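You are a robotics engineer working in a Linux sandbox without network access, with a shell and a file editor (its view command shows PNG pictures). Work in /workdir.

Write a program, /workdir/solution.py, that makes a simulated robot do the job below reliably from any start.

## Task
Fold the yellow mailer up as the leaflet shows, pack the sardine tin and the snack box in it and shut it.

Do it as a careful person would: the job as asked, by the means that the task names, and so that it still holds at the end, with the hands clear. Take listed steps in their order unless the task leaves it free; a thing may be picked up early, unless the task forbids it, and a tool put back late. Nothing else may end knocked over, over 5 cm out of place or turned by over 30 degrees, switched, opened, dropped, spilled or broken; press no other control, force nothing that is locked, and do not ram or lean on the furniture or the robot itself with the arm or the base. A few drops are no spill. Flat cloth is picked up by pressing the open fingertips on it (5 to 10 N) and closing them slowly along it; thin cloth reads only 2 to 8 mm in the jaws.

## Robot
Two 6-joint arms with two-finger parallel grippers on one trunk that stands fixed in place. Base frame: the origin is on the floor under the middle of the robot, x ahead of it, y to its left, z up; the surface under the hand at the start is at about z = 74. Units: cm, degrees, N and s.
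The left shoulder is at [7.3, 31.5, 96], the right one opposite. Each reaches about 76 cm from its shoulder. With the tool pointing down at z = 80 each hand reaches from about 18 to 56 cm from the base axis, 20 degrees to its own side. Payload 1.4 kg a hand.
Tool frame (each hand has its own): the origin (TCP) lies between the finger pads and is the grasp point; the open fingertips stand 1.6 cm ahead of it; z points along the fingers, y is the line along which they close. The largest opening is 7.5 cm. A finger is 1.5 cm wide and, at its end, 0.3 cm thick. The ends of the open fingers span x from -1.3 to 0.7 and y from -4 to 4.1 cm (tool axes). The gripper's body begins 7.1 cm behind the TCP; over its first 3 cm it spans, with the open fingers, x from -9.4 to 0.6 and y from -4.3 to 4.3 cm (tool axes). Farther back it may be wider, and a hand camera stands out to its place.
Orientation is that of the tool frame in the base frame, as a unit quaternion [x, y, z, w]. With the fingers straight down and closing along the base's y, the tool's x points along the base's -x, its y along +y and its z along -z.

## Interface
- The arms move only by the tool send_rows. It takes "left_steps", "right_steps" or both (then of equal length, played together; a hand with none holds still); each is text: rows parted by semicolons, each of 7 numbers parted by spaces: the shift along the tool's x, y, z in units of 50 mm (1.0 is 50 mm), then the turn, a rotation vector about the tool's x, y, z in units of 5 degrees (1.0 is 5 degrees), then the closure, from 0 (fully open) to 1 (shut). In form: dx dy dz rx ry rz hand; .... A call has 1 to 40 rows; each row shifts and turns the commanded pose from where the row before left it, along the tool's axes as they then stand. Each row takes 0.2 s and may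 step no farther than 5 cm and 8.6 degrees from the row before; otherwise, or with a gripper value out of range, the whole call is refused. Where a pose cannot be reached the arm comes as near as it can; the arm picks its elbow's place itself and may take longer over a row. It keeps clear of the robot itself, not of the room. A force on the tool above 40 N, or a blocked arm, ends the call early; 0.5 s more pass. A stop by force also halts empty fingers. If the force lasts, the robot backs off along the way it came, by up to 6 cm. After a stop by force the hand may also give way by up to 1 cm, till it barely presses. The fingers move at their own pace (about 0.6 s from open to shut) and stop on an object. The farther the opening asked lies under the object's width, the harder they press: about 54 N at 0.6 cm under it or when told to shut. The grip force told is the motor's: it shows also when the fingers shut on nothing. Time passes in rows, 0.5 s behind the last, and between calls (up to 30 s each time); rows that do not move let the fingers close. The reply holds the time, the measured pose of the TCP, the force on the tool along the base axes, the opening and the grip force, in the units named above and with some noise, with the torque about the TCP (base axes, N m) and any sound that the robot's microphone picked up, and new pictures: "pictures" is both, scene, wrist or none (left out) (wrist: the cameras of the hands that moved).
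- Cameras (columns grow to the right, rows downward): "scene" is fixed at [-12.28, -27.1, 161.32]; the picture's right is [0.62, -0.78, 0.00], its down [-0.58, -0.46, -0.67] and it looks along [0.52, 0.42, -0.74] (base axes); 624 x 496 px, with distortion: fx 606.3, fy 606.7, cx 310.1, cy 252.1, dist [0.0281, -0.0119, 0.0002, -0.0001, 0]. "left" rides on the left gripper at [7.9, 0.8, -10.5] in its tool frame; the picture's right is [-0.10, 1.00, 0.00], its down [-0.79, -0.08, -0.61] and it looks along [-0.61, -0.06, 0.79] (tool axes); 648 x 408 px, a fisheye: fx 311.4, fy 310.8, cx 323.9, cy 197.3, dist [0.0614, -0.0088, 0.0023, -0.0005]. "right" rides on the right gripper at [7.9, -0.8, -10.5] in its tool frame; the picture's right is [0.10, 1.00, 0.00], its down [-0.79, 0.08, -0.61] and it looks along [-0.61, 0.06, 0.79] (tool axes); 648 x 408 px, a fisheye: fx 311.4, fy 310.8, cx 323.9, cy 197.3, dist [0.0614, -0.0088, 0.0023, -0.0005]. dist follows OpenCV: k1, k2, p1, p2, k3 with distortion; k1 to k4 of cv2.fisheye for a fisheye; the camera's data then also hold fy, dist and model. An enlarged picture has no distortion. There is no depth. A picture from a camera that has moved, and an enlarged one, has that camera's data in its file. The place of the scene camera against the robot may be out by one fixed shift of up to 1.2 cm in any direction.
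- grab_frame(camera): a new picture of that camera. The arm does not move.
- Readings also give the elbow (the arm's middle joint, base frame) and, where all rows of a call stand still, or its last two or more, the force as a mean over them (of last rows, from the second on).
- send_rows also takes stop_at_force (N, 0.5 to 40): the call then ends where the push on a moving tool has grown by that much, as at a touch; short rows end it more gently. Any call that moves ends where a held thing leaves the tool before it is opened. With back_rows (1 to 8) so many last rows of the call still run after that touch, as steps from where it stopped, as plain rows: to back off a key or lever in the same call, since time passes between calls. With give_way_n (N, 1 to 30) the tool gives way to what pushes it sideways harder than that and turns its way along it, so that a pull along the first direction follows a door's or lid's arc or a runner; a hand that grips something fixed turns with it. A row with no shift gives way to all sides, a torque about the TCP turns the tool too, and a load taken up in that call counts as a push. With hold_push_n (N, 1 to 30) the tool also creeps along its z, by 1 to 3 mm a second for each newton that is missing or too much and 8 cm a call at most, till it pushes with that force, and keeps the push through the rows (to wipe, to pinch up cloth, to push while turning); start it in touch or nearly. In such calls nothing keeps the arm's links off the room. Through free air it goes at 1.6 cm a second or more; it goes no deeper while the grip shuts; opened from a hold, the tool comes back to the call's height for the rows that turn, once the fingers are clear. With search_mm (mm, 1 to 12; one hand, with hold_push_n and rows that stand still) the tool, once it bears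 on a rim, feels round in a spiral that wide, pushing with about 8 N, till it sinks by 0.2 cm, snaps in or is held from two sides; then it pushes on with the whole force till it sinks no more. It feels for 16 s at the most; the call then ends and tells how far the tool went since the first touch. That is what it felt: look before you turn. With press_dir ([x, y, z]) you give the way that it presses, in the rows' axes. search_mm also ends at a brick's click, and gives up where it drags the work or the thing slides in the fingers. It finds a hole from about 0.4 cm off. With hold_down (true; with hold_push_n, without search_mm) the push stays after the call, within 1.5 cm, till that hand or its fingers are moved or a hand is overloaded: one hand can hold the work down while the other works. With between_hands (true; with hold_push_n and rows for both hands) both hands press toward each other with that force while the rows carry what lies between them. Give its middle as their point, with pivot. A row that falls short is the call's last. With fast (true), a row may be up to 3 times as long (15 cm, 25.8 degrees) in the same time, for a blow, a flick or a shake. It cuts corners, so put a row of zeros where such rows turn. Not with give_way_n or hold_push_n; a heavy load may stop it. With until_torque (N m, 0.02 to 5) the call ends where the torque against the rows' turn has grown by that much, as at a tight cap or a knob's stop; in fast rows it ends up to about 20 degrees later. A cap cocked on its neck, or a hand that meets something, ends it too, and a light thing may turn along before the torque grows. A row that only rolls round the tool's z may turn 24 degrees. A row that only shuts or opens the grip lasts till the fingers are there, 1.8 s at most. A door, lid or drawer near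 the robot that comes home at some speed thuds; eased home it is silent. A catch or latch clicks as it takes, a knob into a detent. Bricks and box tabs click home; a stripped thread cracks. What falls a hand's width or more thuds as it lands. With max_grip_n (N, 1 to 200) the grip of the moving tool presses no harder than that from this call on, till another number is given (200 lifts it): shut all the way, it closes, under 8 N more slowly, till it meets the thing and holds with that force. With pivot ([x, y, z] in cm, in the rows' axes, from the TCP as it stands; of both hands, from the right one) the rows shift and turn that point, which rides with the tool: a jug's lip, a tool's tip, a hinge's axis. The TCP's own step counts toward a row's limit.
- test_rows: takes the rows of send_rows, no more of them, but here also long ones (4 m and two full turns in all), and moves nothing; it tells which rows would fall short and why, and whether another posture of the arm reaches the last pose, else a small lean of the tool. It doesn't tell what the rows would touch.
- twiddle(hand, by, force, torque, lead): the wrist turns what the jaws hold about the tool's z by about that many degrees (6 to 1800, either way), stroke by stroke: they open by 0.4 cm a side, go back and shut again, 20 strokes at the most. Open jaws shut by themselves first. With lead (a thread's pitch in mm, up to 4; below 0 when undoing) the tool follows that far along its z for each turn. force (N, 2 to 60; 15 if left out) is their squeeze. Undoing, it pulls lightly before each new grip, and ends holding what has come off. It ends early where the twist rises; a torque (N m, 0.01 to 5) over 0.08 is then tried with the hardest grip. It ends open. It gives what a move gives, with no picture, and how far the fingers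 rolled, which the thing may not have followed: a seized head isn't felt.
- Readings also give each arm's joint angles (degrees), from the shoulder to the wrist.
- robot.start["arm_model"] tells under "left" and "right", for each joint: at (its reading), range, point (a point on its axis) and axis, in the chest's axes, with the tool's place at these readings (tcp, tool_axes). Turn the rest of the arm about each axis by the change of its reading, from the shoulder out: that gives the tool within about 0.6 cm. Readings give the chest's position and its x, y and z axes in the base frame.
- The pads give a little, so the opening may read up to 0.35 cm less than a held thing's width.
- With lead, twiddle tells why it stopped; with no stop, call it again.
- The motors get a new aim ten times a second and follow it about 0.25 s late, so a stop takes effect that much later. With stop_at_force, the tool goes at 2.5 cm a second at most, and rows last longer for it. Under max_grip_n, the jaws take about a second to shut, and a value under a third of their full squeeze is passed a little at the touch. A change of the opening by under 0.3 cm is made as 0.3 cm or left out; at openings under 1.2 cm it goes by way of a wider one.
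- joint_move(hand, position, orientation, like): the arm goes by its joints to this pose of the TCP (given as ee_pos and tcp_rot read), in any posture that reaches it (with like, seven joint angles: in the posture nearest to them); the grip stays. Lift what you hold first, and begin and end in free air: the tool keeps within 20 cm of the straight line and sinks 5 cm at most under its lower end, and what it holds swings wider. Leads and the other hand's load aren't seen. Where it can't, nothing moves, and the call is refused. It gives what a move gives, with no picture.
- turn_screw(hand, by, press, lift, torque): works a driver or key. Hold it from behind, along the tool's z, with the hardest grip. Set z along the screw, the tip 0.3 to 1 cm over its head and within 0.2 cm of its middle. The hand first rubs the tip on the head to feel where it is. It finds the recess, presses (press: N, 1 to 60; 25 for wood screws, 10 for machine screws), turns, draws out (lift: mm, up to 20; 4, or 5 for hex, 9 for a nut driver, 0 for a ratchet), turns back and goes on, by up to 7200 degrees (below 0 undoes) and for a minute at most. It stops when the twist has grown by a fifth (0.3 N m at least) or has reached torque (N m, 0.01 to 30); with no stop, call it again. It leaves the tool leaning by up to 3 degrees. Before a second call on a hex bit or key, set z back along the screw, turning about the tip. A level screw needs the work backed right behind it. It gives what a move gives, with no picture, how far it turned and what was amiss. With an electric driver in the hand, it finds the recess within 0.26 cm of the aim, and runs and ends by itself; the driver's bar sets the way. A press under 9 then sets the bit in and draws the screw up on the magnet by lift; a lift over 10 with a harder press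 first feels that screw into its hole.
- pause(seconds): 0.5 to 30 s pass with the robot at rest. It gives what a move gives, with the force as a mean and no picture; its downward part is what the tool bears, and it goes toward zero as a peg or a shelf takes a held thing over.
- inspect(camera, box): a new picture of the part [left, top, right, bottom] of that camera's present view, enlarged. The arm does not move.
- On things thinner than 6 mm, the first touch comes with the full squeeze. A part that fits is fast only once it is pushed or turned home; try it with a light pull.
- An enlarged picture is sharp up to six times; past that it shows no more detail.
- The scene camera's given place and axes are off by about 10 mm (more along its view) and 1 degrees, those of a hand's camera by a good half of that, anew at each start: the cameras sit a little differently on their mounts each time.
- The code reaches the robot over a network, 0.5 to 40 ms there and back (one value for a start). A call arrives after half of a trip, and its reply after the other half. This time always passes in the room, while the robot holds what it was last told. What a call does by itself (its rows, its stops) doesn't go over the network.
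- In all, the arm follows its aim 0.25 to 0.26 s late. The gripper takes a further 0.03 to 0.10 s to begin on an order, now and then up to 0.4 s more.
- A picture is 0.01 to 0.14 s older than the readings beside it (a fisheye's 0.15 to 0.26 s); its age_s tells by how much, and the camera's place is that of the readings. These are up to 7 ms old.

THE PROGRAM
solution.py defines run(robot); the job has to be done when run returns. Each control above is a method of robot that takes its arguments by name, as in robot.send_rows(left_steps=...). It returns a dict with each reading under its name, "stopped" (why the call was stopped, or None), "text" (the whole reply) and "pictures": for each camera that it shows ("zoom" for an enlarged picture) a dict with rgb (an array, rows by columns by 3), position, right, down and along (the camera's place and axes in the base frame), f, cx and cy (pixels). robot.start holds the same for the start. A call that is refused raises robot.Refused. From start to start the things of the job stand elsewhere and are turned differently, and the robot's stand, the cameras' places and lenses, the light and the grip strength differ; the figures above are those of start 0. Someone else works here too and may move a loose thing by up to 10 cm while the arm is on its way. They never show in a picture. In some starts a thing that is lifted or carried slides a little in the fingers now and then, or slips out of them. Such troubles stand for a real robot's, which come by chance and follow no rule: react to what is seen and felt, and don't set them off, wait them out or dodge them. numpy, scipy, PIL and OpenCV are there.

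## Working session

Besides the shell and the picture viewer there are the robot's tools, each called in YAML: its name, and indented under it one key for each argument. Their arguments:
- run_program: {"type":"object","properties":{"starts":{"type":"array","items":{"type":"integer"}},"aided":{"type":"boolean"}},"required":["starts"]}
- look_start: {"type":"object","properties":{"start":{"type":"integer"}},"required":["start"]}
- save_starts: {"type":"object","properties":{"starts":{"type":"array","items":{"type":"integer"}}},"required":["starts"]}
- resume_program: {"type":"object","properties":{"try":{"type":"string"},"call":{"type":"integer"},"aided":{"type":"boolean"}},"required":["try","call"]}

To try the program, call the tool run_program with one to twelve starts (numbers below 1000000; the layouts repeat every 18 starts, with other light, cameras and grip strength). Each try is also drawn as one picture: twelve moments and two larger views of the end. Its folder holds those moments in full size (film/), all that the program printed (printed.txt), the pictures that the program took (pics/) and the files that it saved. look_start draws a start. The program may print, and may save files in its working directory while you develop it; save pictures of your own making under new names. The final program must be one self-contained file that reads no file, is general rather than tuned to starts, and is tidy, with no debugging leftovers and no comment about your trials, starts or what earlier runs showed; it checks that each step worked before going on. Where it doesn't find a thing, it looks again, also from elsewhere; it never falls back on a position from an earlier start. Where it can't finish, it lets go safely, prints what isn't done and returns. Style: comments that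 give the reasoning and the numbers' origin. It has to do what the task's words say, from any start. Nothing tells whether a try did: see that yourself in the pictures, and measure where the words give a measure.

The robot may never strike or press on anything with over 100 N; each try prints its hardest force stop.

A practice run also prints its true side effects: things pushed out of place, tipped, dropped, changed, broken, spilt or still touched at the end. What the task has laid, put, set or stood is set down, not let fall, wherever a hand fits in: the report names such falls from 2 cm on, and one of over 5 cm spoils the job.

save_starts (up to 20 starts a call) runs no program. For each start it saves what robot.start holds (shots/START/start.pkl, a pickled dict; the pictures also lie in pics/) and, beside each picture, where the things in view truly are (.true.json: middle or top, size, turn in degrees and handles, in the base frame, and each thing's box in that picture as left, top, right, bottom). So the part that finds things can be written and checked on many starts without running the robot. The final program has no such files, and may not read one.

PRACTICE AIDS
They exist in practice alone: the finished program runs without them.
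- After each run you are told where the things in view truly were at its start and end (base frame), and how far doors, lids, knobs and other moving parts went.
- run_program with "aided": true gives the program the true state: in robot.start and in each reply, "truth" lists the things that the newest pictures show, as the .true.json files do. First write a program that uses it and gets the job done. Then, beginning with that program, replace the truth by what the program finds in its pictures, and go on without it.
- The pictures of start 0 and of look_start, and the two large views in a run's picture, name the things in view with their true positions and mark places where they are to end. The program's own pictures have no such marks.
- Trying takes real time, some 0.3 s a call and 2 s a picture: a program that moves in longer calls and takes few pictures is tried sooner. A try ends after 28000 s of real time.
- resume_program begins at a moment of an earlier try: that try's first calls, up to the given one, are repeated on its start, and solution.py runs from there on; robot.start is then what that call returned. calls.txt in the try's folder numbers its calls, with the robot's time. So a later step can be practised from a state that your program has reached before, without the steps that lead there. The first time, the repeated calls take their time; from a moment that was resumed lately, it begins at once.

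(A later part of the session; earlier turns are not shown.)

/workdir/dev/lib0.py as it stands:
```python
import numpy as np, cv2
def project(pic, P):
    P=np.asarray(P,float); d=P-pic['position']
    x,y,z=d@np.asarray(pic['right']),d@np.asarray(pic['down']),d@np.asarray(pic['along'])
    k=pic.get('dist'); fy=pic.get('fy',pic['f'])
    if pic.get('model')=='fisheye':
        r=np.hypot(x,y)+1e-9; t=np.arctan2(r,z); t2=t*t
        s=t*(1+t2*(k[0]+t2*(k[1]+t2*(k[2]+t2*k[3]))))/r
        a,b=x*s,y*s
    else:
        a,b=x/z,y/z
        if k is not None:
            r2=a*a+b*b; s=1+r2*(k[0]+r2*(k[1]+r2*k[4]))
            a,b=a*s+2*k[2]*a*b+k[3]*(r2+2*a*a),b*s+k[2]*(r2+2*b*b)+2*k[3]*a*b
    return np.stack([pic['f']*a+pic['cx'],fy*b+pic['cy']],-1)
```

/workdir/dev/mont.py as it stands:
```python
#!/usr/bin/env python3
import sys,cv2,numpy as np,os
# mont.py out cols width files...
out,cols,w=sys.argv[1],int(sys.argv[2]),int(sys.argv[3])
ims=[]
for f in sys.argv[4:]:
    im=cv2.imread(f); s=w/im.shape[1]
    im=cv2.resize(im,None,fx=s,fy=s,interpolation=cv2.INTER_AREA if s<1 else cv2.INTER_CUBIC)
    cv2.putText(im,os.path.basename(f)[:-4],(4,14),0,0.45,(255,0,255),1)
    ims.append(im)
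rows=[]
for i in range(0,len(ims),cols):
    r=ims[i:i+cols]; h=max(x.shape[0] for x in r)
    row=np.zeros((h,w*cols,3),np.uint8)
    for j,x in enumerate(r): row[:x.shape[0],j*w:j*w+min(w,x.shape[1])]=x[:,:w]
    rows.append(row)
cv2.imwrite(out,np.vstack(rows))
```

run_program:
  starts: [15]

```text
start 15: the program ran to its end; ended at 0 s after 5 calls; force stops 0; side effects: none; picture: runs/004_start15/film.png
truly, at the start (base frame, cm): yellow mailer middle [41.2, 0.2, 74.1], turned -81.0 degrees; sardine tin middle [54.1, 31.5, 75.0], turned -29.0 degrees; yellow mailer inside top [41.6, 0.2, 74.3], turned -81.0 degrees; snack box middle [59.5, -28.3, 75.0], turned 142.0 degrees; saltine stack middle [50.2, 48.2, 78.3], turned -83.0 degrees; tomato paste can middle [50.2, 57.0, 78.3], turned -83.0 degrees; saltine stack middle [59.0, 57.0, 78.3], turned -97.0 degrees; salsa jar middle [59.0, 48.2, 78.0], turned -97.0 degrees; drying sachet pack middle [54.2, -51.0, 79.2], turned -83.0 degrees; storage caddy middle [56.2, 74.5, 77.0], turned -90.0 degrees; yellow mailer left inner wall middle [38.1, 20.4, 74.1], turned to 0.0 degrees (shut 90.0, open 0.0); tomato paste can middle [67.8, 48.2, 78.3], turned -97.0 degrees; salsa jar middle [67.8, 57.0, 78.0], turned -83.0 degrees; yellow mailer right inner wall middle [44.4, -20.0, 74.1], turned to 0.0 degrees (shut 90.0, open 0.0); yellow mailer left wall top middle [38.6, 17.0, 74.1], turned to 0.0 degrees (shut 90.0, open 0.0); yellow mailer right front ear middle [34.1, -13.8, 74.1], turned to -0.0 degrees (shut 90.0, open 0.0)
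truly, at the end (base frame, cm): yellow mailer middle [41.2, 0.2, 74.1], turned -81.0 degrees; sardine tin middle [54.1, 31.5, 75.0], turned -29.0 degrees; yellow mailer inside top [41.6, 0.2, 74.3], turned -81.0 degrees; snack box middle [59.5, -28.3, 75.0], turned 142.0 degrees; saltine stack middle [50.2, 48.2, 78.3], turned -83.0 degrees; tomato paste can middle [50.2, 57.0, 78.3], turned -83.0 degrees; saltine stack middle [59.0, 57.0, 78.3], turned -97.0 degrees; salsa jar middle [59.0, 48.2, 78.0], turned -97.0 degrees; drying sachet pack middle [54.2, -51.0, 79.2], turned -83.0 degrees; storage caddy middle [56.2, 74.5, 77.0], turned -90.0 degrees; yellow mailer left inner wall middle [38.1, 20.4, 74.1], turned to 0.0 degrees (shut 90.0, open 0.0); tomato paste can middle [67.8, 48.2, 78.3], turned -97.0 degrees; salsa jar middle [67.8, 57.0, 78.0], turned -83.0 degrees; yellow mailer right inner wall middle [44.4, -20.0, 74.1], turned to 0.0 degrees (shut 90.0, open 0.0); yellow mailer left wall top middle [38.6, 17.0, 74.1], turned to 0.0 degrees (shut 90.0, open 0.0); yellow mailer right front ear middle [34.1, -13.8, 74.1], turned to -0.0 degrees (shut 90.0, open 0.0)
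truly, parts that move: yellow mailer left inner wall turns from 90 (shut) to 0 (open) degrees: 0 at the start, 0 to 0 on the way, 0 at the end; yellow mailer right inner wall turns from 90 (shut) to 0 (open) degrees: 0 at the start, 0 to 0 on the way, 0 at the end; yellow mailer left wall top turns from 90 (shut) to 0 (open) degrees: 0 at the start, 0 to 0 on the way, 0 at the end; yellow mailer right front ear turns from 90 (shut) to 0 (open) degrees: -0 at the start, -0 to -0 on the way, -0 at the end
```

```bash
cd /workdir; cat > /tmp/a.py <<'E'
import pickle,numpy as np,cv2,sys
sys.path.insert(0,'dev'); from lib0 import *
Z=pickle.load(open('runs/004_start15/z.pkl','rb')); x,y,a=np.load('dev/true_pose.npy')[15]
S=30
X,Y=np.meshgrid(np.arange(-16,33,1/S),np.arange(27,-27,-1/S))
P=np.stack([x+X*np.cos(a)-Y*np.sin(a),y+X*np.sin(a)+Y*np.cos(a),X*0+74.3],-1)
out=np.zeros(X.shape+(3,),np.uint8)
for z in Z:
    uv=project(z,P).astype(np.float32); h,w=z['rgb'].shape[:2]
    ok=(uv[...,0]>2)&(uv[...,0]<w-3)&(uv[...,1]>2)&(uv[...,1]<h-3)
    out[ok]=cv2.remap(z['rgb'][:,:,::-1].copy(),uv[...,0],uv[...,1],cv2.INTER_CUBIC)[ok]
cv2.imwrite('/tmp/rect.png',out)
cv2.imwrite('/tmp/v.png',cv2.resize(out,None,fx=.67,fy=.67,interpolation=cv2.INTER_AREA))
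E
python3 /tmp/a.py
```

```text
(no output)
```

View /tmp/v.png

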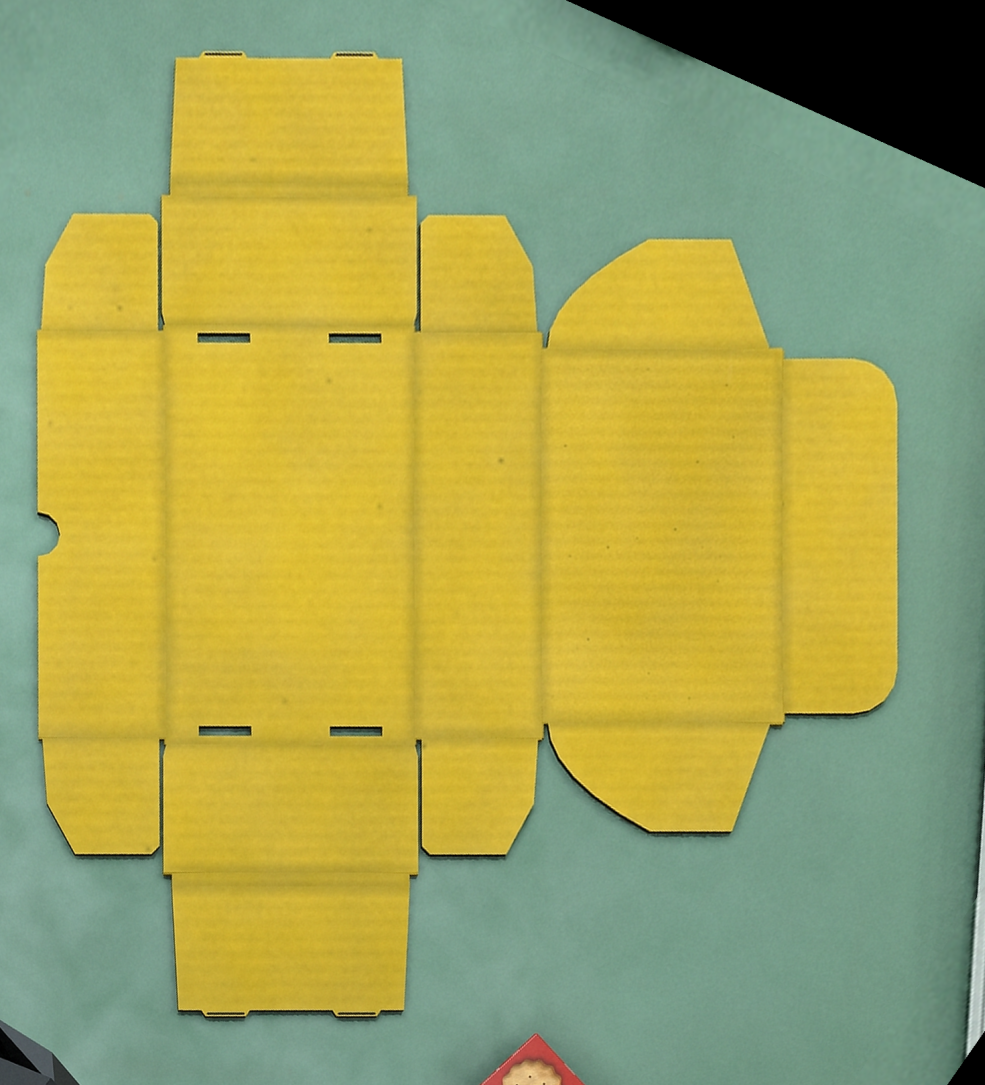

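```bash
cd /workdir; cat > /tmp/a.py <<'E'
import numpy as np,cv2
from scipy import ndimage as ni
from scipy.optimize import least_squares
im=cv2.imread('/tmp/rect.png').astype(np.float32); S=30
def px(X,Y): return np.array([(X+16)*S,(27-Y)*S])
g=ni.gaussian_filter(im[...,2],1.5)
src=[];dst=[]
# crease crossings -> constraints
con=[]
for X0,Ys in((-6.15,(-8,-4,4,8)),(6.15,(-8,-4,4,8)),(12.44,(-7,-3,3,7)),(24.36,(-7,-3,3,7))):
    for Y in Ys:
        c=px(X0-0.1,Y).astype(int); p=g[c[1]-30:c[1]+30,c[0]-20:c[0]+21].mean(0); p=p-np.linspace(p[0],p[-1],41); w=np.clip(-p-0.4*(-p).max(),0,None)
        con.append((0,X0,c[0]-20+(w*np.arange(41)).sum()/w.sum(),c[1]))
for Y0,Xs in((10.32,(0,)),(16.97,(-4,0,4)),(10.0,(-9,9)),(9.21,(16,21))):
  for sg in(1,-1):
    for X in Xs:
        c=px(X,Y0*sg+0.4).astype(int); p=g[c[1]-28:c[1]+29,c[0]-25:c[0]+25].mean(1); p=p-np.linspace(p[0],p[-1],57); w=np.clip(-p-0.4*(-p).max(),0,None)
        con.append((1,Y0*sg,c[0],c[1]-28+(w*np.arange(57)).sum()/w.sum()))
def H(p): return np.array([[1+p[0],p[1],p[2]],[p[3],1+p[4],p[5]],[p[6]*.01,p[7]*.01,1]])
def tr(p,u,v):
    q=H(p)@np.array([u/S-16,27-v/S,1]); return q[:2]/q[2]
o=least_squares(lambda p:[tr(p,u,v)[k]-t for k,t,u,v in con],np.zeros(8)); print(o.x.round(4),np.abs(o.fun).max())
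A=np.array([[1/S,0,-16],[0,-1/S,27],[0,0,1]])
im2=cv2.warpPerspective(im,np.linalg.inv(A)@H(o.x)@A,im.shape[1::-1],flags=cv2.INTER_CUBIC)
cv2.imwrite('/tmp/rect2.png',im2)
m=((im2[...,2]>0.5*(215+110))&(im2[...,2]-im2[...,0]>70)).astype(np.uint8)
c=max(cv2.findContours(m,cv2.RETR_EXTERNAL,cv2.CHAIN_APPROX_NONE)[0],key=len)
q=cv2.approxPolyDP(c,1.6,True)[:,0]/S; q=np.c_[q[:,0]-16,27-q[:,1]]
print(' '.join(f'({a:.2f},{b:.2f})' for a,b in q))
for c in cv2.findContours(m,cv2.RETR_LIST,cv2.CHAIN_APPROX_NONE)[0]:
    if 100<len(c)<300: x,y,w,h=cv2.boundingRect(c); print('hole',round(x/S-16,2),round((x+w-1)/S-16,2),round(27-y/S,2),round(27-(y+h-1)/S,2))
E
python3 /tmp/a.py
```

```text
/tmp/a.py:13: RuntimeWarning: invalid value encountered in scalar divide
  con.append((0,X0,c[0]-20+(w*np.arange(41)).sum()/w.sum(),c[1]))
Traceback (most recent call last):
  File "/tmp/a.py", line 22, in <module>
    o=least_squares(lambda p:[tr(p,u,v)[k]-t for k,t,u,v in con],np.zeros(8)); print(o.x.round(4),np.abs(o.fun).max())
ValueError: Residuals are not finite in the initial point.
```

```bash
cd /workdir; sed -i 's/^def H(p)/con=[c for c in con if np.isfinite(c).all()]\ndef H(p)/; s/np.zeros(8)); print(o.x.round(4),np.abs(o.fun).max())/np.zeros(8),loss="cauchy",f_scale=.05); print(o.x.round(4),o.fun.round(2))/; s/px(X0-0.1,Y)/px(X0+0.1,Y)/' /tmp/a.py; python3 /tmp/a.py 2>&1 | grep -v Warn
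```

```text
[ WARN:0@0.456] global loadsave.cpp:1063 imwrite_ Unsupported depth image for selected encoder is fallbacked to CV_8U.
[-0.0204 -0.0031 -0.0669  0.0034 -0.0062 -0.4348 -0.0056  0.0062] [-0.01  0.28 -0.01 -0.5   0.18 -0.46  0.34  0.43 -0.26  0.12 -0.18  0.17
 -0.   -0.59 -0.   -0.5  -0.53  0.55 -0.02  0.    0.1  -0.    0.01 -0.12
 -0.01  0.05  0.01  0.01 -0.04  0.01  0.   -0.02]
(-5.90,23.77) (-6.23,23.47) (-7.17,23.47) (-7.23,23.40) (-7.47,18.33) (-7.47,16.77) (-7.90,16.67) (-7.87,10.87) (-7.73,10.43) (-7.80,10.07) (-7.87,10.00) (-8.10,10.07) (-8.10,15.13) (-8.17,15.43) (-8.47,15.73) (-12.17,15.77) (-13.53,13.30) (-13.73,10.07) (-13.93,9.97) (-13.90,1.10) (-13.37,0.93) (-12.93,0.50) (-12.80,0.00) (-13.03,-0.70) (-13.33,-1.00) (-13.87,-1.17) (-13.80,-10.13) (-13.63,-10.17) (-13.40,-13.33) (-12.03,-15.83) (-8.33,-15.83) (-7.97,-15.43) (-8.00,-10.10) (-7.70,-10.10) (-7.60,-10.50) (-7.77,-11.03) (-7.73,-16.73) (-7.63,-16.73) (-7.63,-16.80) (-7.40,-16.80) (-7.37,-16.73) (-7.30,-16.87) (-6.97,-23.53) (-5.87,-23.57) (-5.63,-23.87) (-5.50,-23.87) (-5.67,-23.77) (-5.57,-23.67) (-3.80,-23.67) (-3.73,-23.73) (-3.80,-23.83) (-5.43,-23.83) (-3.87,-23.87) (-3.70,-23.83) (-3.57,-23.60) (-3.40,-23.53) (0.50,-23.53) (0.73,-23.83) (2.67,-23.83) (2.90,-23.53) (3.97,-23.53) (4.23,-16.83) (4.60,-16.80) (4.67,-16.67) (4.63,-10.97) (4.47,-10.47) (4.57,-10.07) (4.87,-10.17) (4.90,-15.43) (5.23,-15.80) (8.93,-15.80) (10.30,-13.30) (10.47,-10.17) (10.73,-10.00) (10.73,-9.37) (10.80,-9.30) (11.00,-9.30) (11.13,-10.07) (11.50,-10.93) (12.20,-11.87) (13.33,-12.93) (14.60,-13.83) (15.97,-14.63) (19.97,-14.63) (21.87,-9.30) (22.43,-9.30) (22.53,-9.17) (22.50,-8.83) (22.57,-8.77) (25.97,-8.77) (26.70,-8.60) (27.43,-8.10) (27.90,-7.37) (28.03,-6.67) (27.97,6.60) (27.80,7.40) (27.57,7.80) (27.20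,8.23) (26.53,8.63) (25.87,8.77) (22.43,8.73) (22.40,9.10) (22.30,9.27) (21.73,9.27) (19.87,14.53) (19.77,14.63) (15.87,14.63) (13.67,13.27) (13.00,12.77) (12.10,11.90) (11.47,11.07) (11.07,10.23) (10.93,9.30) (10.83,9.20) (10.67,9.20) (10.60,9.30) (10.60,9.97) (10.37,10.07) (10.13,13.30) (8.83,15.70) (8.73,15.77) (5.13,15.77) (4.70,15.33) (4.73,10.00) (4.47,9.97) (4.37,10.30) (4.50,10.87) (4.47,16.67) (4.03,16.77) (4.03,18.20) (3.73,23.43) (2.70,23.47) (2.40,23.77) (2.33,23.60) (0.57,23.57) (0.50,23.63) (0.53,23.77) (0.23,23.47) (-3.77,23.50) (-4.00,23.77) (-4.03,23.60) (-4.33,23.57) (-5.83,23.60) (-5.83,23.77)
hole 0.73 2.67 -23.63 -23.83
hole 0.33 2.93 -9.47 -10.03
hole -6.07 -3.43 -9.47 -10.03
hole 0.2 2.83 9.97 9.43
hole -6.17 -3.57 9.97 9.43
```

```bash
cd /workdir
cat > dev/core.py <<'E'
import numpy as np, cv2, pickle, os, json
from scipy.spatial.transform import Rotation as Rot
from lib0 import project
TABLE=74.0
def rv(v): return Rot.from_rotvec(np.radians(np.asarray(v,float))).as_matrix()
def pose(p,R=np.eye(3)):
    T=np.eye(4);T[:3,:3]=R;T[:3,3]=p;return T
def flat(x,y,a,z=TABLE): return pose([x,y,z],rv([0,0,a]))
def inv(T): return np.linalg.inv(T)
def app(T,P): return np.asarray(P,float)@T[:3,:3].T+T[:3,3]
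DOWN=np.diag([-1.,1,-1])
def ori(yaw,lean=(0,0)):
    """yaw: direction of the finger's sloping back; lean: the hand's top leans toward (x,y) by so many degrees"""
    return rv([-lean[1],lean[0],0])@rv([0,0,yaw])@DOWN
TIP=np.array([-0.2,0,1.5])
def at(p,R,pt=TIP): return pose(np.asarray(p,float)-R@np.asarray(pt,float),R)
def ik(side,T):
    R=T[:3,:3];W=T[:3,3]-16.64*R[:,2]-4.44*R[:,0]-[6,30 if side=='left' else -30,96]
    az=np.arctan2(W[1],W[0]);e=np.array([np.cos(az),np.sin(az),0]);n=np.array([-e[1],e[0],0])
    z=R[:,2];sd=np.arcsin(np.clip(z@n,-1,1));pit=np.arctan2(z@e,z[2])%(2*np.pi)
    r=W@e-2-7.4*np.sin(pit);h=W[2]-7.4*np.cos(pit);d=np.hypot(r,h)
    c=(d*d-26.4**2-25.22**2)/(2*26.4*25.22)
    el=np.arccos(np.clip(c,-1,1));sh=np.arctan2(r,h)-np.arctan2(25.22*np.sin(el),26.4+25.22*np.cos(el))
    x0=e*np.cos(pit)-np.array([0,0,1])*np.sin(pit);y0=np.cross(z,x0)
    ro=np.arctan2(R[:,0]@y0,R[:,0]@x0)
    q=np.degrees([az,sh,el,pit-sh-el,sd,ro]);q[2]+=13.76;q[3]-=13.76
    m=min(88-abs(q[3]),88-abs(q[4]),118-abs(q[5]),175-q[2],118-q[1],q[1]+88,(51.6-d)*10)
    return q,m
class Bot:
    def __init__(s,robot):
        s.r=robot;s.last=robot.start;s.f=open('log.txt','w');s.M=np.eye(4);s.n=0;s.truth={}
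        s.cmd={h:s.meas(h) for h in('left','right')}
        s.grip={h:float(np.clip(1-s.last[h+'_opening']/7.5,0,1)) for h in s.cmd}
        s.note(robot.start)
    def log(s,*a): print(*a,file=s.f,flush=True)
    def meas(s,h): return pose(s.last[h+'_ee_pos'],Rot.from_quat(s.last[h+'_tcp_rot']).as_matrix())
    def note(s,r):
        s.now={t['name'].replace('yellow mailer ',''):t for t in r.get('truth',[])};s.truth.update(s.now)
    def angles(s):
        ab=lambda n:''.join(w[0] for w in n.split()).upper() if 'wing' not in n else n[0].upper()+'WING'
        o=' '.join(f"{ab(n)}={t['now']:.0f}" for n,t in sorted(s.now.items()) if 'now' in t and abs(t['now'])>0.7)
        t=s.now.get('yellow mailer')
        return o+(f" M={t['centre']},{t['yaw']+90:.0f},t{t['tilt']}" if t else '')
    def show(s,tag,hands=('left','right')):
        o=''
        for h in hands:
            p=app(inv(s.M)@s.meas(h),TIP);F=s.M[:3,:3].T@s.last[h+'_force']
            o+=f" {h[0].upper()}({p[0]:.2f},{p[1]:.2f},{p[2]:.2f}) F({F[0]:.0f},{F[1]:.0f},{F[2]:.0f}) o{s.last[h+'_opening']}"
        x=[l for l in s.last['text'].split('\n') if any(k in l for k in('sound','short','heard','click'))]
        s.log(f"#{s.n} {tag} t{s.last['time']:.0f}{o} | {s.angles()}",s.last['stopped'] or '',*x)
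    def call(s,name,**k):
        r=getattr(s.r,name)(**k);s.n+=1;s.note(r)
        if 'left_ee_pos' in r: s.last=r
        return r
    def go(s,left=None,right=None,step=3.0,turn=7.0,tag='',gl=None,gr=None,**kw):
        """left/right: pose or list of poses in the frame s.M; equal lengths played together"""
        W={h:([w] if isinstance(w,np.ndarray) and w.ndim==2 else list(w)) for h,w in(('left',left),('right',right)) if w is not None}
        W={h:[s.M@T for T in w] for h,w in W.items()}
        for h,g in(('left',gl),('right',gr)):
            if g is not None: s.grip[h]=g;W.setdefault(h,[s.cmd[h]])
        N=max(len(w) for w in W.values());rows={h:[] for h in W};cur={h:s.cmd[h] for h in W}
        for i in range(N):
            tg={h:w[min(i,len(w)-1)] for h,w in W.items()}
            d={h:(tg[h][:3,3]-cur[h][:3,3],Rot.from_matrix(cur[h][:3,:3].T@tg[h][:3,:3]).as_rotvec(degrees=True)) for h in W}
            n=max(1,*[int(np.ceil(max(np.linalg.norm(a)/step,np.linalg.norm(b)/turn)-1e-6)) for a,b in d.values()])
            for h in W:
                q,m=ik(h,tg[h])
                if m<1: s.log('  LIMIT',h,tag,q.round(),round(m))
                R=cur[h][:3,:3]
                for k in range(n):
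                    rows[h].append(' '.join(f'{v:.5f}' for v in[*(R.T@d[h][0]/n/5),*(d[h][1]/n/5),s.grip[h]]));R=R@rv(d[h][1]/n)
                cur[h]=tg[h]
        n=len(next(iter(rows.values())))
        for i in range(0,n,40):
            k=dict(kw)
            if i+40<n: k.pop('pictures',None)
            r=s.call('send_rows',**{h+'_steps':';'.join(v[i:i+40]) for h,v in rows.items()},**k)
            if r['stopped']: break
        for h in W: s.cmd[h]=s.meas(h) if r['stopped'] else cur[h]
        s.show(tag,tuple(W));return r
    def here(s,h): return inv(s.M)@s.cmd[h]
    def up(s,h,d): return pose([0,0,d])@s.here(h)
    def snap(s,name,c=(0,0,3),half=22):
        p=s.r.start['pictures'].get('scene') or s.scene
        u=project(p,app(s.M,c));k=half*p['f']/np.linalg.norm(app(s.M,c)-p['position'])
        box=[max(0,u[0]-k),max(0,u[1]-k*.8),min(624,u[0]+k),min(496,u[1]+k*.8)]
        r=s.call('inspect',camera='scene',box=[int(b) for b in box]);cv2.imwrite(f's{s.n:03d}_{name}.png',r['pictures']['zoom']['rgb'][:,:,::-1]);return r
    def cam(s,h,name):
        r=s.call('grab_frame',camera=h);p=r['pictures'][h];cv2.imwrite(f's{s.n:03d}_{name}.png',p['rgb'][:,:,::-1])
        pickle.dump((p,s.meas(h) if h!='scene' else None,{k:v for k,v in s.last.items() if k!='pictures'}),open(f's{s.n:03d}_{name}.pkl','wb'));return p
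def truepose(robot):
    P=np.load('/workdir/dev/true_pose.npy');t=[t for t in robot.start['truth'] if t['name']=='yellow mailer'][0]
    i=np.argmin(np.linalg.norm(P[:,:2]-t['centre'][:2],axis=1));return flat(P[i,0],P[i,1],np.degrees(P[i,2]))
E
cat > solution.py <<'E'
import sys,importlib
sys.path.insert(0,'/workdir/dev')
def run(robot):
    import exp; importlib.reload(exp); exp.run(robot)
E
cat > dev/exp.py <<'E'
from core import *
def run(robot):
    b=Bot(robot);b.M=truepose(robot)
    for h in b.cmd: b.log(h,ik(h,b.cmd[h])[0].round(1),robot.start[h+'_joint angles'])
    RL=ori(0); RR=ori(70)
    b.go(left=at([3,5,20],ori(-60)),right=at([-14,-5,20],RR),gl=0.5,gr=1,step=4.5)
    b.cam('left','L');b.cam('right','R')
    RL=ori(-20)
    b.go(left=at([3,6,3],RL),right=at([-14,-5,3],ori(90,(-15,0))))
    b.cam('left','L');b.cam('right','R')
    b.go(left=at([3,6,-1.2],RL),step=1,tag='hold')
    RR=ori(90,(-20,0))
    for z in(1,0.6,0.3,0,-0.3): b.go(right=at([-13.5,-5,z],RR),step=1,tag=f'z{z}')
    for x in(-13,-12.6,-12.2,-11.8): b.go(right=at([x,-5,-0.2],RR),step=1,tag=f'x{x}')
    b.snap('edge');b.cam('right','R')
    for a in(5,10,20,30,45,60):
        r=5.6;b.go(right=at([-6.15-r*np.cos(np.radians(a)),-5,r*np.sin(np.radians(a))-.2],RR),step=.5,tag=f'a{a}')
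    b.snap('a60');b.cam('right','R')
    b.go(right=at([-14,-5,6],RR),step=1,tag='back')
    b.snap('back')
E
cat > dev/last.sh <<'E'
#!/bin/bash
# last.sh [cols width]: log + montage of last run
d=$(ls -d /workdir/runs/* | tail -1); echo $d; cat $d/log.txt; cd $d; ls s[0-9]*.png >/dev/null 2>&1 && /workdir/dev/mont.py /tmp/v.png ${1:-3} ${2:-500} s[0-9]*.png
E
chmod +x dev/last.sh
```

```text
(no output)
```

run_program:
  starts: [15]
  aided: true

```text
start 15: the program ran to its end; ended at 21 s after 28 calls; force stops 0; side effects: mailer is still touched; mailer left side is still touched; picture: runs/005_start15/film.png
truly, at the start (base frame, cm): yellow mailer middle [41.2, 0.2, 74.1], turned -81.0 degrees; sardine tin middle [54.1, 31.5, 75.0], turned -29.0 degrees; yellow mailer inside top [41.6, 0.2, 74.3], turned -81.0 degrees; snack box middle [59.5, -28.3, 75.0], turned 142.0 degrees; saltine stack middle [50.2, 48.2, 78.3], turned -83.0 degrees; tomato paste can middle [50.2, 57.0, 78.3], turned -83.0 degrees; saltine stack middle [59.0, 57.0, 78.3], turned -97.0 degrees; salsa jar middle [59.0, 48.2, 78.0], turned -97.0 degrees; drying sachet pack middle [54.2, -51.0, 79.2], turned -83.0 degrees; storage caddy middle [56.2, 74.5, 77.0], turned -90.0 degrees; yellow mailer left inner wall middle [38.1, 20.4, 74.1], turned to 0.0 degrees (shut 90.0, open 0.0); tomato paste can middle [67.8, 48.2, 78.3], turned -97.0 degrees; salsa jar middle [67.8, 57.0, 78.0], turned -83.0 degrees; yellow mailer right inner wall middle [44.4, -20.0, 74.1], turned to 0.0 degrees (shut 90.0, open 0.0); yellow mailer left wall top middle [38.6, 17.0, 74.1], turned to 0.0 degrees (shut 90.0, open 0.0); yellow mailer right front ear middle [34.1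, -13.8, 74.1], turned to -0.0 degrees (shut 90.0, open 0.0)
truly, at the end (base frame, cm): yellow mailer middle [41.7, 0.2, 74.1], turned -80.0 degrees; sardine tin middle [54.1, 31.5, 75.0], turned -29.0 degrees; yellow mailer inside top [42.1, 0.3, 74.3], turned -80.0 degrees; snack box middle [59.5, -28.3, 75.0], turned 142.0 degrees; yellow mailer left outer wall middle [39.2, 13.5, 74.1], turned to -0.0 degrees (shut 90.0, open 0.0); yellow mailer left wall top middle [38.6, 16.9, 74.1], turned to 0.0 degrees (shut 90.0, open 0.0); yellow mailer left back ear middle [48.4, 14.4, 74.2], turned to 0.0 degrees (shut 90.0, open 0.0); yellow mailer left inner wall middle [38.0, 20.3, 74.2], turned to -0.0 degrees (shut 90.0, open 0.0); yellow mailer front wall middle [32.5, -1.5, 74.2], turned to -0.0 degrees (shut 90.0, open 0.0); yellow mailer right front ear middle [34.9, -14.0, 74.2], turned to 0.0 degrees (shut 90.0, open 0.0); yellow mailer left front ear middle [30.4, 11.1, 74.2], turned to 0.0 degrees (shut 90.0, open 0.0); yellow mailer back wall middle [50.8, 1.9, 74.1], turned to 0.0 degrees (shut 90.0, open 0.0); yellow mailer left lid wing middle [57.8, 14.9, 74.2], turned to 0.0 degrees (shut 90.0, open 0.0); yellow mailer right outer wall middle [44.1, -13.1, 74.2], turned to -0.0 degrees (shut 90.0, open 0.0); yellow mailer lid middle [59.8, 3.5, 74.1], turned to 0.0 degrees (shut 90.0, open 0.0); yellow mailer right wall top middle [44.7, -16.5, 74.2], turned to 0.0 degrees (shut 90.0, open 0.0)
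truly, parts that move: yellow mailer left inner wall turns from 90 (shut) to 0 (open) degrees: 0 at the start, 0 to 0 on the way, -0 at the end; yellow mailer right inner wall turns from 90 (shut) to 0 (open) degrees: 0 at the start, 0 to 0 on the way, 0 at the end; yellow mailer left wall top turns from 90 (shut) to 0 (open) degrees: 0 at the start, 0 to 0 on the way, 0 at the end; yellow mailer right front ear turns from 90 (shut) to 0 (open) degrees: -0 at the start, -0 to -0 on the way, 0 at the end; yellow mailer left outer wall turns from 90 (shut) to 0 (open) degrees: 0 at the start, 0 to 0 on the way, -0 at the end; yellow mailer front wall turns from 90 (shut) to 0 (open) degrees: 0 at the start, 0 to 0 on the way, -0 at the end; yellow mailer left back ear turns from 90 (shut) to 0 (open) degrees: 0 at the start, 0 to 0 on the way, 0 at the end; yellow mailer back wall turns from 90 (shut) to 0 (open) degrees: -0 at the start, -0 to -0 on the way, 0 at the end
```

```bash
/workdir/dev/last.sh
```

```text
/workdir/runs/005_start15
left [36.5 25.  80.5 74.   0.6 36.6] [-36.5, 24.9, 0.0, 80.6, 73.9, 90.5, -36.5]
right [-32.2   4.7  92.8  82.   -0.5 -32.2] [-32.3, 4.5, 0.0, 93.0, 82.0, 90.5, -32.3]
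  LIMIT left  [-35.  63.  14. 103.   0.  17.] -15
#1  t3 L(2.79,9.00,20.12) F(-3,3,-1) o3.81 R(-14.04,-4.95,20.01) F(-2,-2,-1) o0.0 |  M=[41.2, 0.2, 74.1],9,t0  left hand out of reach, approached as far as the arm can: row 12 (row 12: joint 4 at its end (1 is at the shoulder); short by 4.1 cm and 4.0 degrees)
#4  t5 L(2.63,10.16,3.09) F(4,-4,-1) o3.81 R(-13.79,-4.99,3.08) F(-1,-1,2) o0.0 |  M=[41.2, 0.2, 74.1],9,t0 
#7 hold t7 L(2.72,9.94,0.37) F(-2,2,6) o3.81 |  M=[41.2, 0.2, 74.1],9,t0 
#8 z1 t8 R(-13.46,-4.98,1.05) F(0,-2,1) o0.0 |  M=[41.2, 0.2, 74.1],9,t0 
#9 z0.6 t8 R(-13.48,-5.03,0.58) F(0,-1,1) o0.0 |  M=[41.2, 0.2, 74.1],9,t0 
#10 z0.3 t9 R(-13.46,-4.96,0.30) F(-1,0,1) o0.0 |  M=[41.2, 0.2, 74.2],9,t0 
#11 z0 t10 R(-13.37,-5.03,0.26) F(-2,-2,3) o0.0 |  M=[41.2, 0.2, 74.1],9,t0 
#12 z-0.3 t11 R(-13.37,-5.06,0.22) F(-2,-1,6) o0.0 |  M=[41.2, 0.2, 74.1],9,t0 
#13 x-13 t11 R(-13.33,-5.08,0.21) F(-5,-4,8) o0.0 |  M=[41.2, 0.2, 74.1],9,t0 
#14 x-12.6 t12 R(-13.29,-5.16,0.25) F(-5,-2,6) o0.0 |  M=[41.3, 0.2, 74.1],9,t0 
#15 x-12.2 t13 R(-13.18,-5.23,0.22) F(-5,-1,6) o0.0 |  M=[41.3, 0.2, 74.1],9,t0 
#16 x-11.8 t14 R(-12.91,-5.34,0.20) F(-5,-1,7) o0.0 |  M=[41.5, 0.2, 74.2],10,t0 
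#19 a5 t14 R(-12.78,-5.40,0.28) F(-4,1,3) o0.0 |  M=[41.6, 0.2, 74.1],10,t0 
#20 a10 t15 R(-12.65,-5.48,0.35) F(-2,-0,-0) o0.0 |  M=[41.7, 0.2, 74.2],10,t0 
#21 a20 t16 R(-11.66,-5.04,1.35) F(-0,0,-1) o0.0 |  M=[41.7, 0.2, 74.2],10,t0 
#22 a30 t17 R(-11.26,-5.05,2.29) F(-1,-0,-1) o0.0 |  M=[41.7, 0.2, 74.1],10,t0 
#23 a45 t18 R(-10.27,-5.10,3.47) F(-1,-0,-3) o0.0 |  M=[41.7, 0.2, 74.1],10,t0 
#24 a60 t19 R(-9.09,-5.12,4.44) F(-3,-2,0) o0.0 |  M=[41.7, 0.2, 74.1],10,t0 
#27 back t21 R(-13.90,-5.03,5.80) F(2,1,-1) o0.0 |  M=[41.7, 0.2, 74.1],10,t0 
```

View /tmp/v.png

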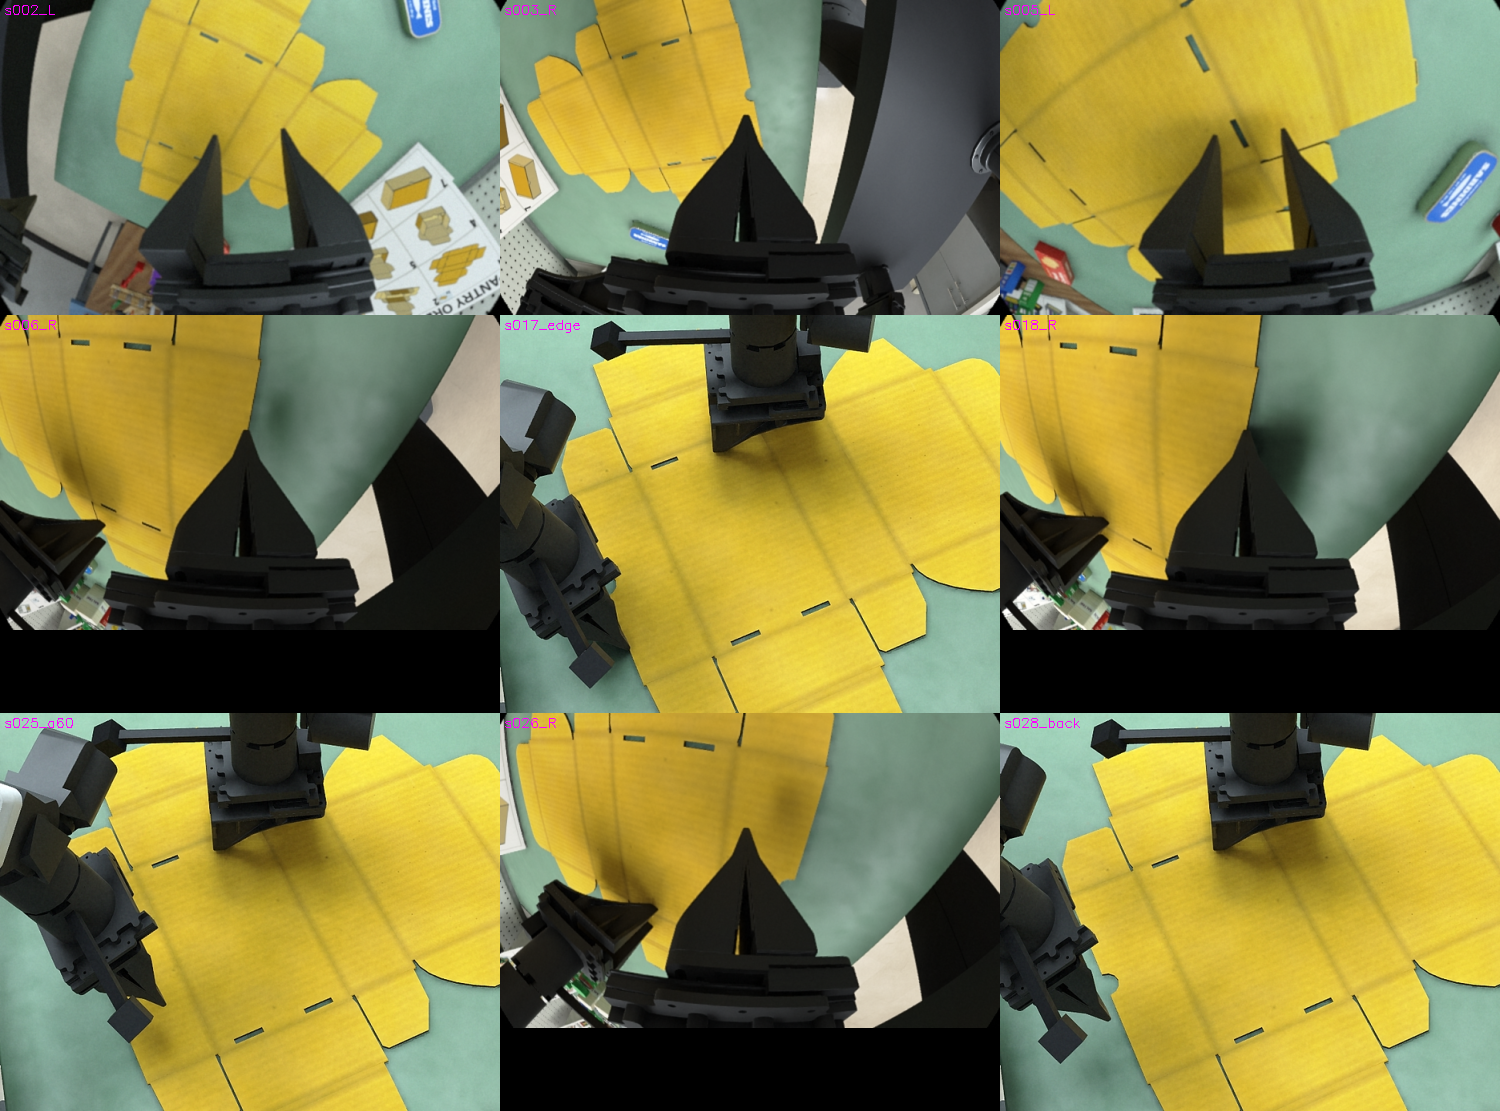

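```bash
cd /workdir; python3 - <<'E'
import re
s=open('dev/core.py').read()
s=s.replace("for h in W: s.cmd[h]=s.meas(h) if r['stopped'] else cur[h]","for h in W: s.cmd[h]=s.meas(h) if r['stopped'] or h+' hand out of reach' in r['text'] else cur[h]")
open('dev/core.py','w').write(s)
E
cat > dev/exp.py <<'E'
from core import *
def run(robot):
    b=Bot(robot);b.M=truepose(robot)
    RL=ori(-60);RR=ori(70,(-20,0))
    b.go(left=at([3,3,12],RL),right=at([-14,-5,12],RR),gl=1,gr=1,step=4.5)
    b.go(left=at([3,3,2],RL),right=at([-14,2.5,2],RR))
    b.go(left=at([3,3,-2],RL),step=1,tag='hold')
    for z in(0.4,0.05): b.go(right=at([-13.8,2.5,z],RR),step=1,tag=f'z{z}')
    for x in(-13,-12.2,-11.6,-11.0): b.go(right=at([x,2.5,0.05],RR),step=1,tag=f'x{x}')
    b.snap('edge',(-10,2,1),12)
    for a in(5,10,15,20,30,45,60):
        r=5.0;b.go(right=at([-6.15-r*np.cos(np.radians(a)),2.5,r*np.sin(np.radians(a))],RR),step=.3,tag=f'a{a}')
    b.snap('a60');b.cam('right','R')
    b.go(right=at([-14,2.5,4],RR),step=1,tag='back')
E
```

```text
(no output)
```

run_program:
  starts: [15]
  aided: true

```text
start 15: the program ran to its end; ended at 20 s after 20 calls; force stops 0; side effects: mailer is still touched; picture: runs/006_start15/film.png
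truly, at the start (base frame, cm): yellow mailer middle [41.2, 0.2, 74.1], turned -81.0 degrees; sardine tin middle [54.1, 31.5, 75.0], turned -29.0 degrees; yellow mailer inside top [41.6, 0.2, 74.3], turned -81.0 degrees; snack box middle [59.5, -28.3, 75.0], turned 142.0 degrees; saltine stack middle [50.2, 48.2, 78.3], turned -83.0 degrees; tomato paste can middle [50.2, 57.0, 78.3], turned -83.0 degrees; saltine stack middle [59.0, 57.0, 78.3], turned -97.0 degrees; salsa jar middle [59.0, 48.2, 78.0], turned -97.0 degrees; drying sachet pack middle [54.2, -51.0, 79.2], turned -83.0 degrees; storage caddy middle [56.2, 74.5, 77.0], turned -90.0 degrees; yellow mailer left inner wall middle [38.1, 20.4, 74.1], turned to 0.0 degrees (shut 90.0, open 0.0); tomato paste can middle [67.8, 48.2, 78.3], turned -97.0 degrees; salsa jar middle [67.8, 57.0, 78.0], turned -83.0 degrees; yellow mailer right inner wall middle [44.4, -20.0, 74.1], turned to 0.0 degrees (shut 90.0, open 0.0); yellow mailer left wall top middle [38.6, 17.0, 74.1], turned to 0.0 degrees (shut 90.0, open 0.0); yellow mailer right front ear middle [34.1, -13.8, 74.1], turned to -0.0 degrees (shut 90.0, open 0.0)
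truly, at the end (base frame, cm): yellow mailer middle [41.7, 0.1, 74.1], turned -80.0 degrees; sardine tin middle [54.1, 31.5, 75.0], turned -29.0 degrees; yellow mailer inside top [42.1, 0.2, 74.3], turned -80.0 degrees; snack box middle [59.5, -28.3, 75.0], turned 142.0 degrees; yellow mailer front wall middle [32.5, -1.5, 74.2], turned to 0.1 degrees (shut 90.0, open 0.0); yellow mailer back wall middle [50.9, 1.7, 74.1], turned to 0.0 degrees (shut 90.0, open 0.0); yellow mailer left outer wall middle [39.4, 13.4, 74.2], turned to 0.0 degrees (shut 90.0, open 0.0); yellow mailer left back ear middle [48.6, 14.2, 74.2], turned to 0.0 degrees (shut 90.0, open 0.0); yellow mailer left front ear middle [30.5, 11.1, 74.2], turned to 0.0 degrees (shut 90.0, open 0.0); yellow mailer left wall top middle [38.8, 16.8, 74.2], turned to -0.0 degrees (shut 90.0, open 0.0); yellow mailer lid middle [59.9, 3.2, 74.1], turned to -0.0 degrees (shut 90.0, open 0.0); yellow mailer right front ear middle [34.8, -14.0, 74.2], turned to 0.0 degrees (shut 90.0, open 0.0); yellow mailer left inner wall middle [38.2, 20.2, 74.2], turned to -0.0 degrees (shut 90.0, open 0.0); yellow mailer left lid wing middle [58.0, 14.6, 74.2], turned to 0.0 degrees (shut 90.0, open 0.0); yellow mailer right outer wall middle [44.0, -13.2, 74.1], turned to -0.0 degrees (shut 90.0, open 0.0); yellow mailer right back ear middle [52.9, -10.9, 74.2], turned to 0.0 degrees (shut 90.0, open 0.0)
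truly, parts that move: yellow mailer left inner wall turns from 90 (shut) to 0 (open) degrees: 0 at the start, 0 to 0 on the way, -0 at the end; yellow mailer right inner wall turns from 90 (shut) to 0 (open) degrees: 0 at the start, 0 to 0 on the way, 0 at the end; yellow mailer left wall top turns from 90 (shut) to 0 (open) degrees: 0 at the start, 0 to 0 on the way, -0 at the end; yellow mailer right front ear turns from 90 (shut) to 0 (open) degrees: -0 at the start, -0 to -0 on the way, 0 at the end; yellow mailer back wall turns from 90 (shut) to 0 (open) degrees: -0 at the start, -0 to -0 on the way, 0 at the end; yellow mailer front wall turns from 90 (shut) to 0 (open) degrees: 0 at the start, 0 to 0.1 on the way, 0.1 at the end; yellow mailer left outer wall turns from 90 (shut) to 0 (open) degrees: 0 at the start, 0 to 0 on the way, 0 at the end; yellow mailer left back ear turns from 90 (shut) to 0 (open) degrees: 0 at the start, 0 to 0 on the way, 0 at the end
```

```bash
/workdir/dev/last.sh
```

```text
/workdir/runs/006_start15
#1  t3 L(2.95,3.15,12.05) F(-7,8,-2) o0.0 R(-14.19,-4.92,12.05) F(-1,-2,1) o0.0 |  M=[41.2, 0.2, 74.1],9,t0 
#2  t5 L(3.01,3.08,2.19) F(-7,6,1) o0.0 R(-14.08,2.54,2.09) F(-3,-3,2) o0.0 |  M=[41.2, 0.2, 74.1],9,t0 
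#3 hold t6 L(3.01,2.91,0.45) F(-0,-1,9) o0.0 |  M=[41.2, 0.2, 74.1],9,t0 
#4 z0.4 t7 R(-13.91,2.65,0.49) F(0,1,1) o0.0 |  M=[41.2, 0.2, 74.1],9,t0 
#5 z0.05 t8 R(-13.85,2.72,0.21) F(-1,-1,3) o0.0 |  M=[41.2, 0.2, 74.1],9,t0 
#6 x-13 t8 R(-13.62,2.65,0.18) F(-3,-3,3) o0.0 |  M=[41.2, 0.2, 74.1],9,t0 
#7 x-12.2 t9 R(-13.55,2.58,0.17) F(-5,-2,4) o0.0 |  M=[41.2, 0.2, 74.1],9,t0 
#8 x-11.6 t10 R(-13.49,2.56,0.18) F(-5,-0,4) o0.0 |  M=[41.2, 0.2, 74.1],9,t0 
#9 x-11.0 t10 R(-13.43,2.51,0.16) F(-7,-2,4) o0.0 |  M=[41.3, 0.2, 74.1],9,t0 
#11 a5 t11 R(-13.44,2.54,0.20) F(-4,2,3) o0.0 |  M=[41.3, 0.2, 74.1],9,t0 
#12 a10 t12 R(-13.43,2.54,0.24) F(-4,3,-0) o0.0 |  M=[41.3, 0.2, 74.1],9,t0 
#13 a15 t13 R(-13.11,2.17,0.27) F(-2,1,-1) o0.0 |  M=[41.6, 0.1, 74.1],10,t0 
#14 a20 t14 R(-11.67,2.33,1.21) F(3,4,-3) o0.0 |  M=[41.7, 0.1, 74.1],10,t0 
#15 a30 t15 R(-10.94,2.53,2.05) F(0,-0,-1) o0.0 |  M=[41.7, 0.1, 74.1],10,t0 
#16 a45 t17 R(-10.03,2.66,3.18) F(-0,0,-1) o0.0 |  M=[41.7, 0.1, 74.1],10,t0 
#17 a60 t18 R(-10.02,2.66,3.21) F(-1,0,-0) o0.0 |  M=[41.7, 0.1, 74.1],10,t0  right hand out of reach, approached as far as the arm can: row 4 (row 4: the arm would meet the other arm; short by 0.3 cm and 0.0 degrees)
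#20 back t20 R(-13.78,2.36,4.17) F(-0,-2,-0) o0.0 |  M=[41.7, 0.1, 74.1],10,t0 
```

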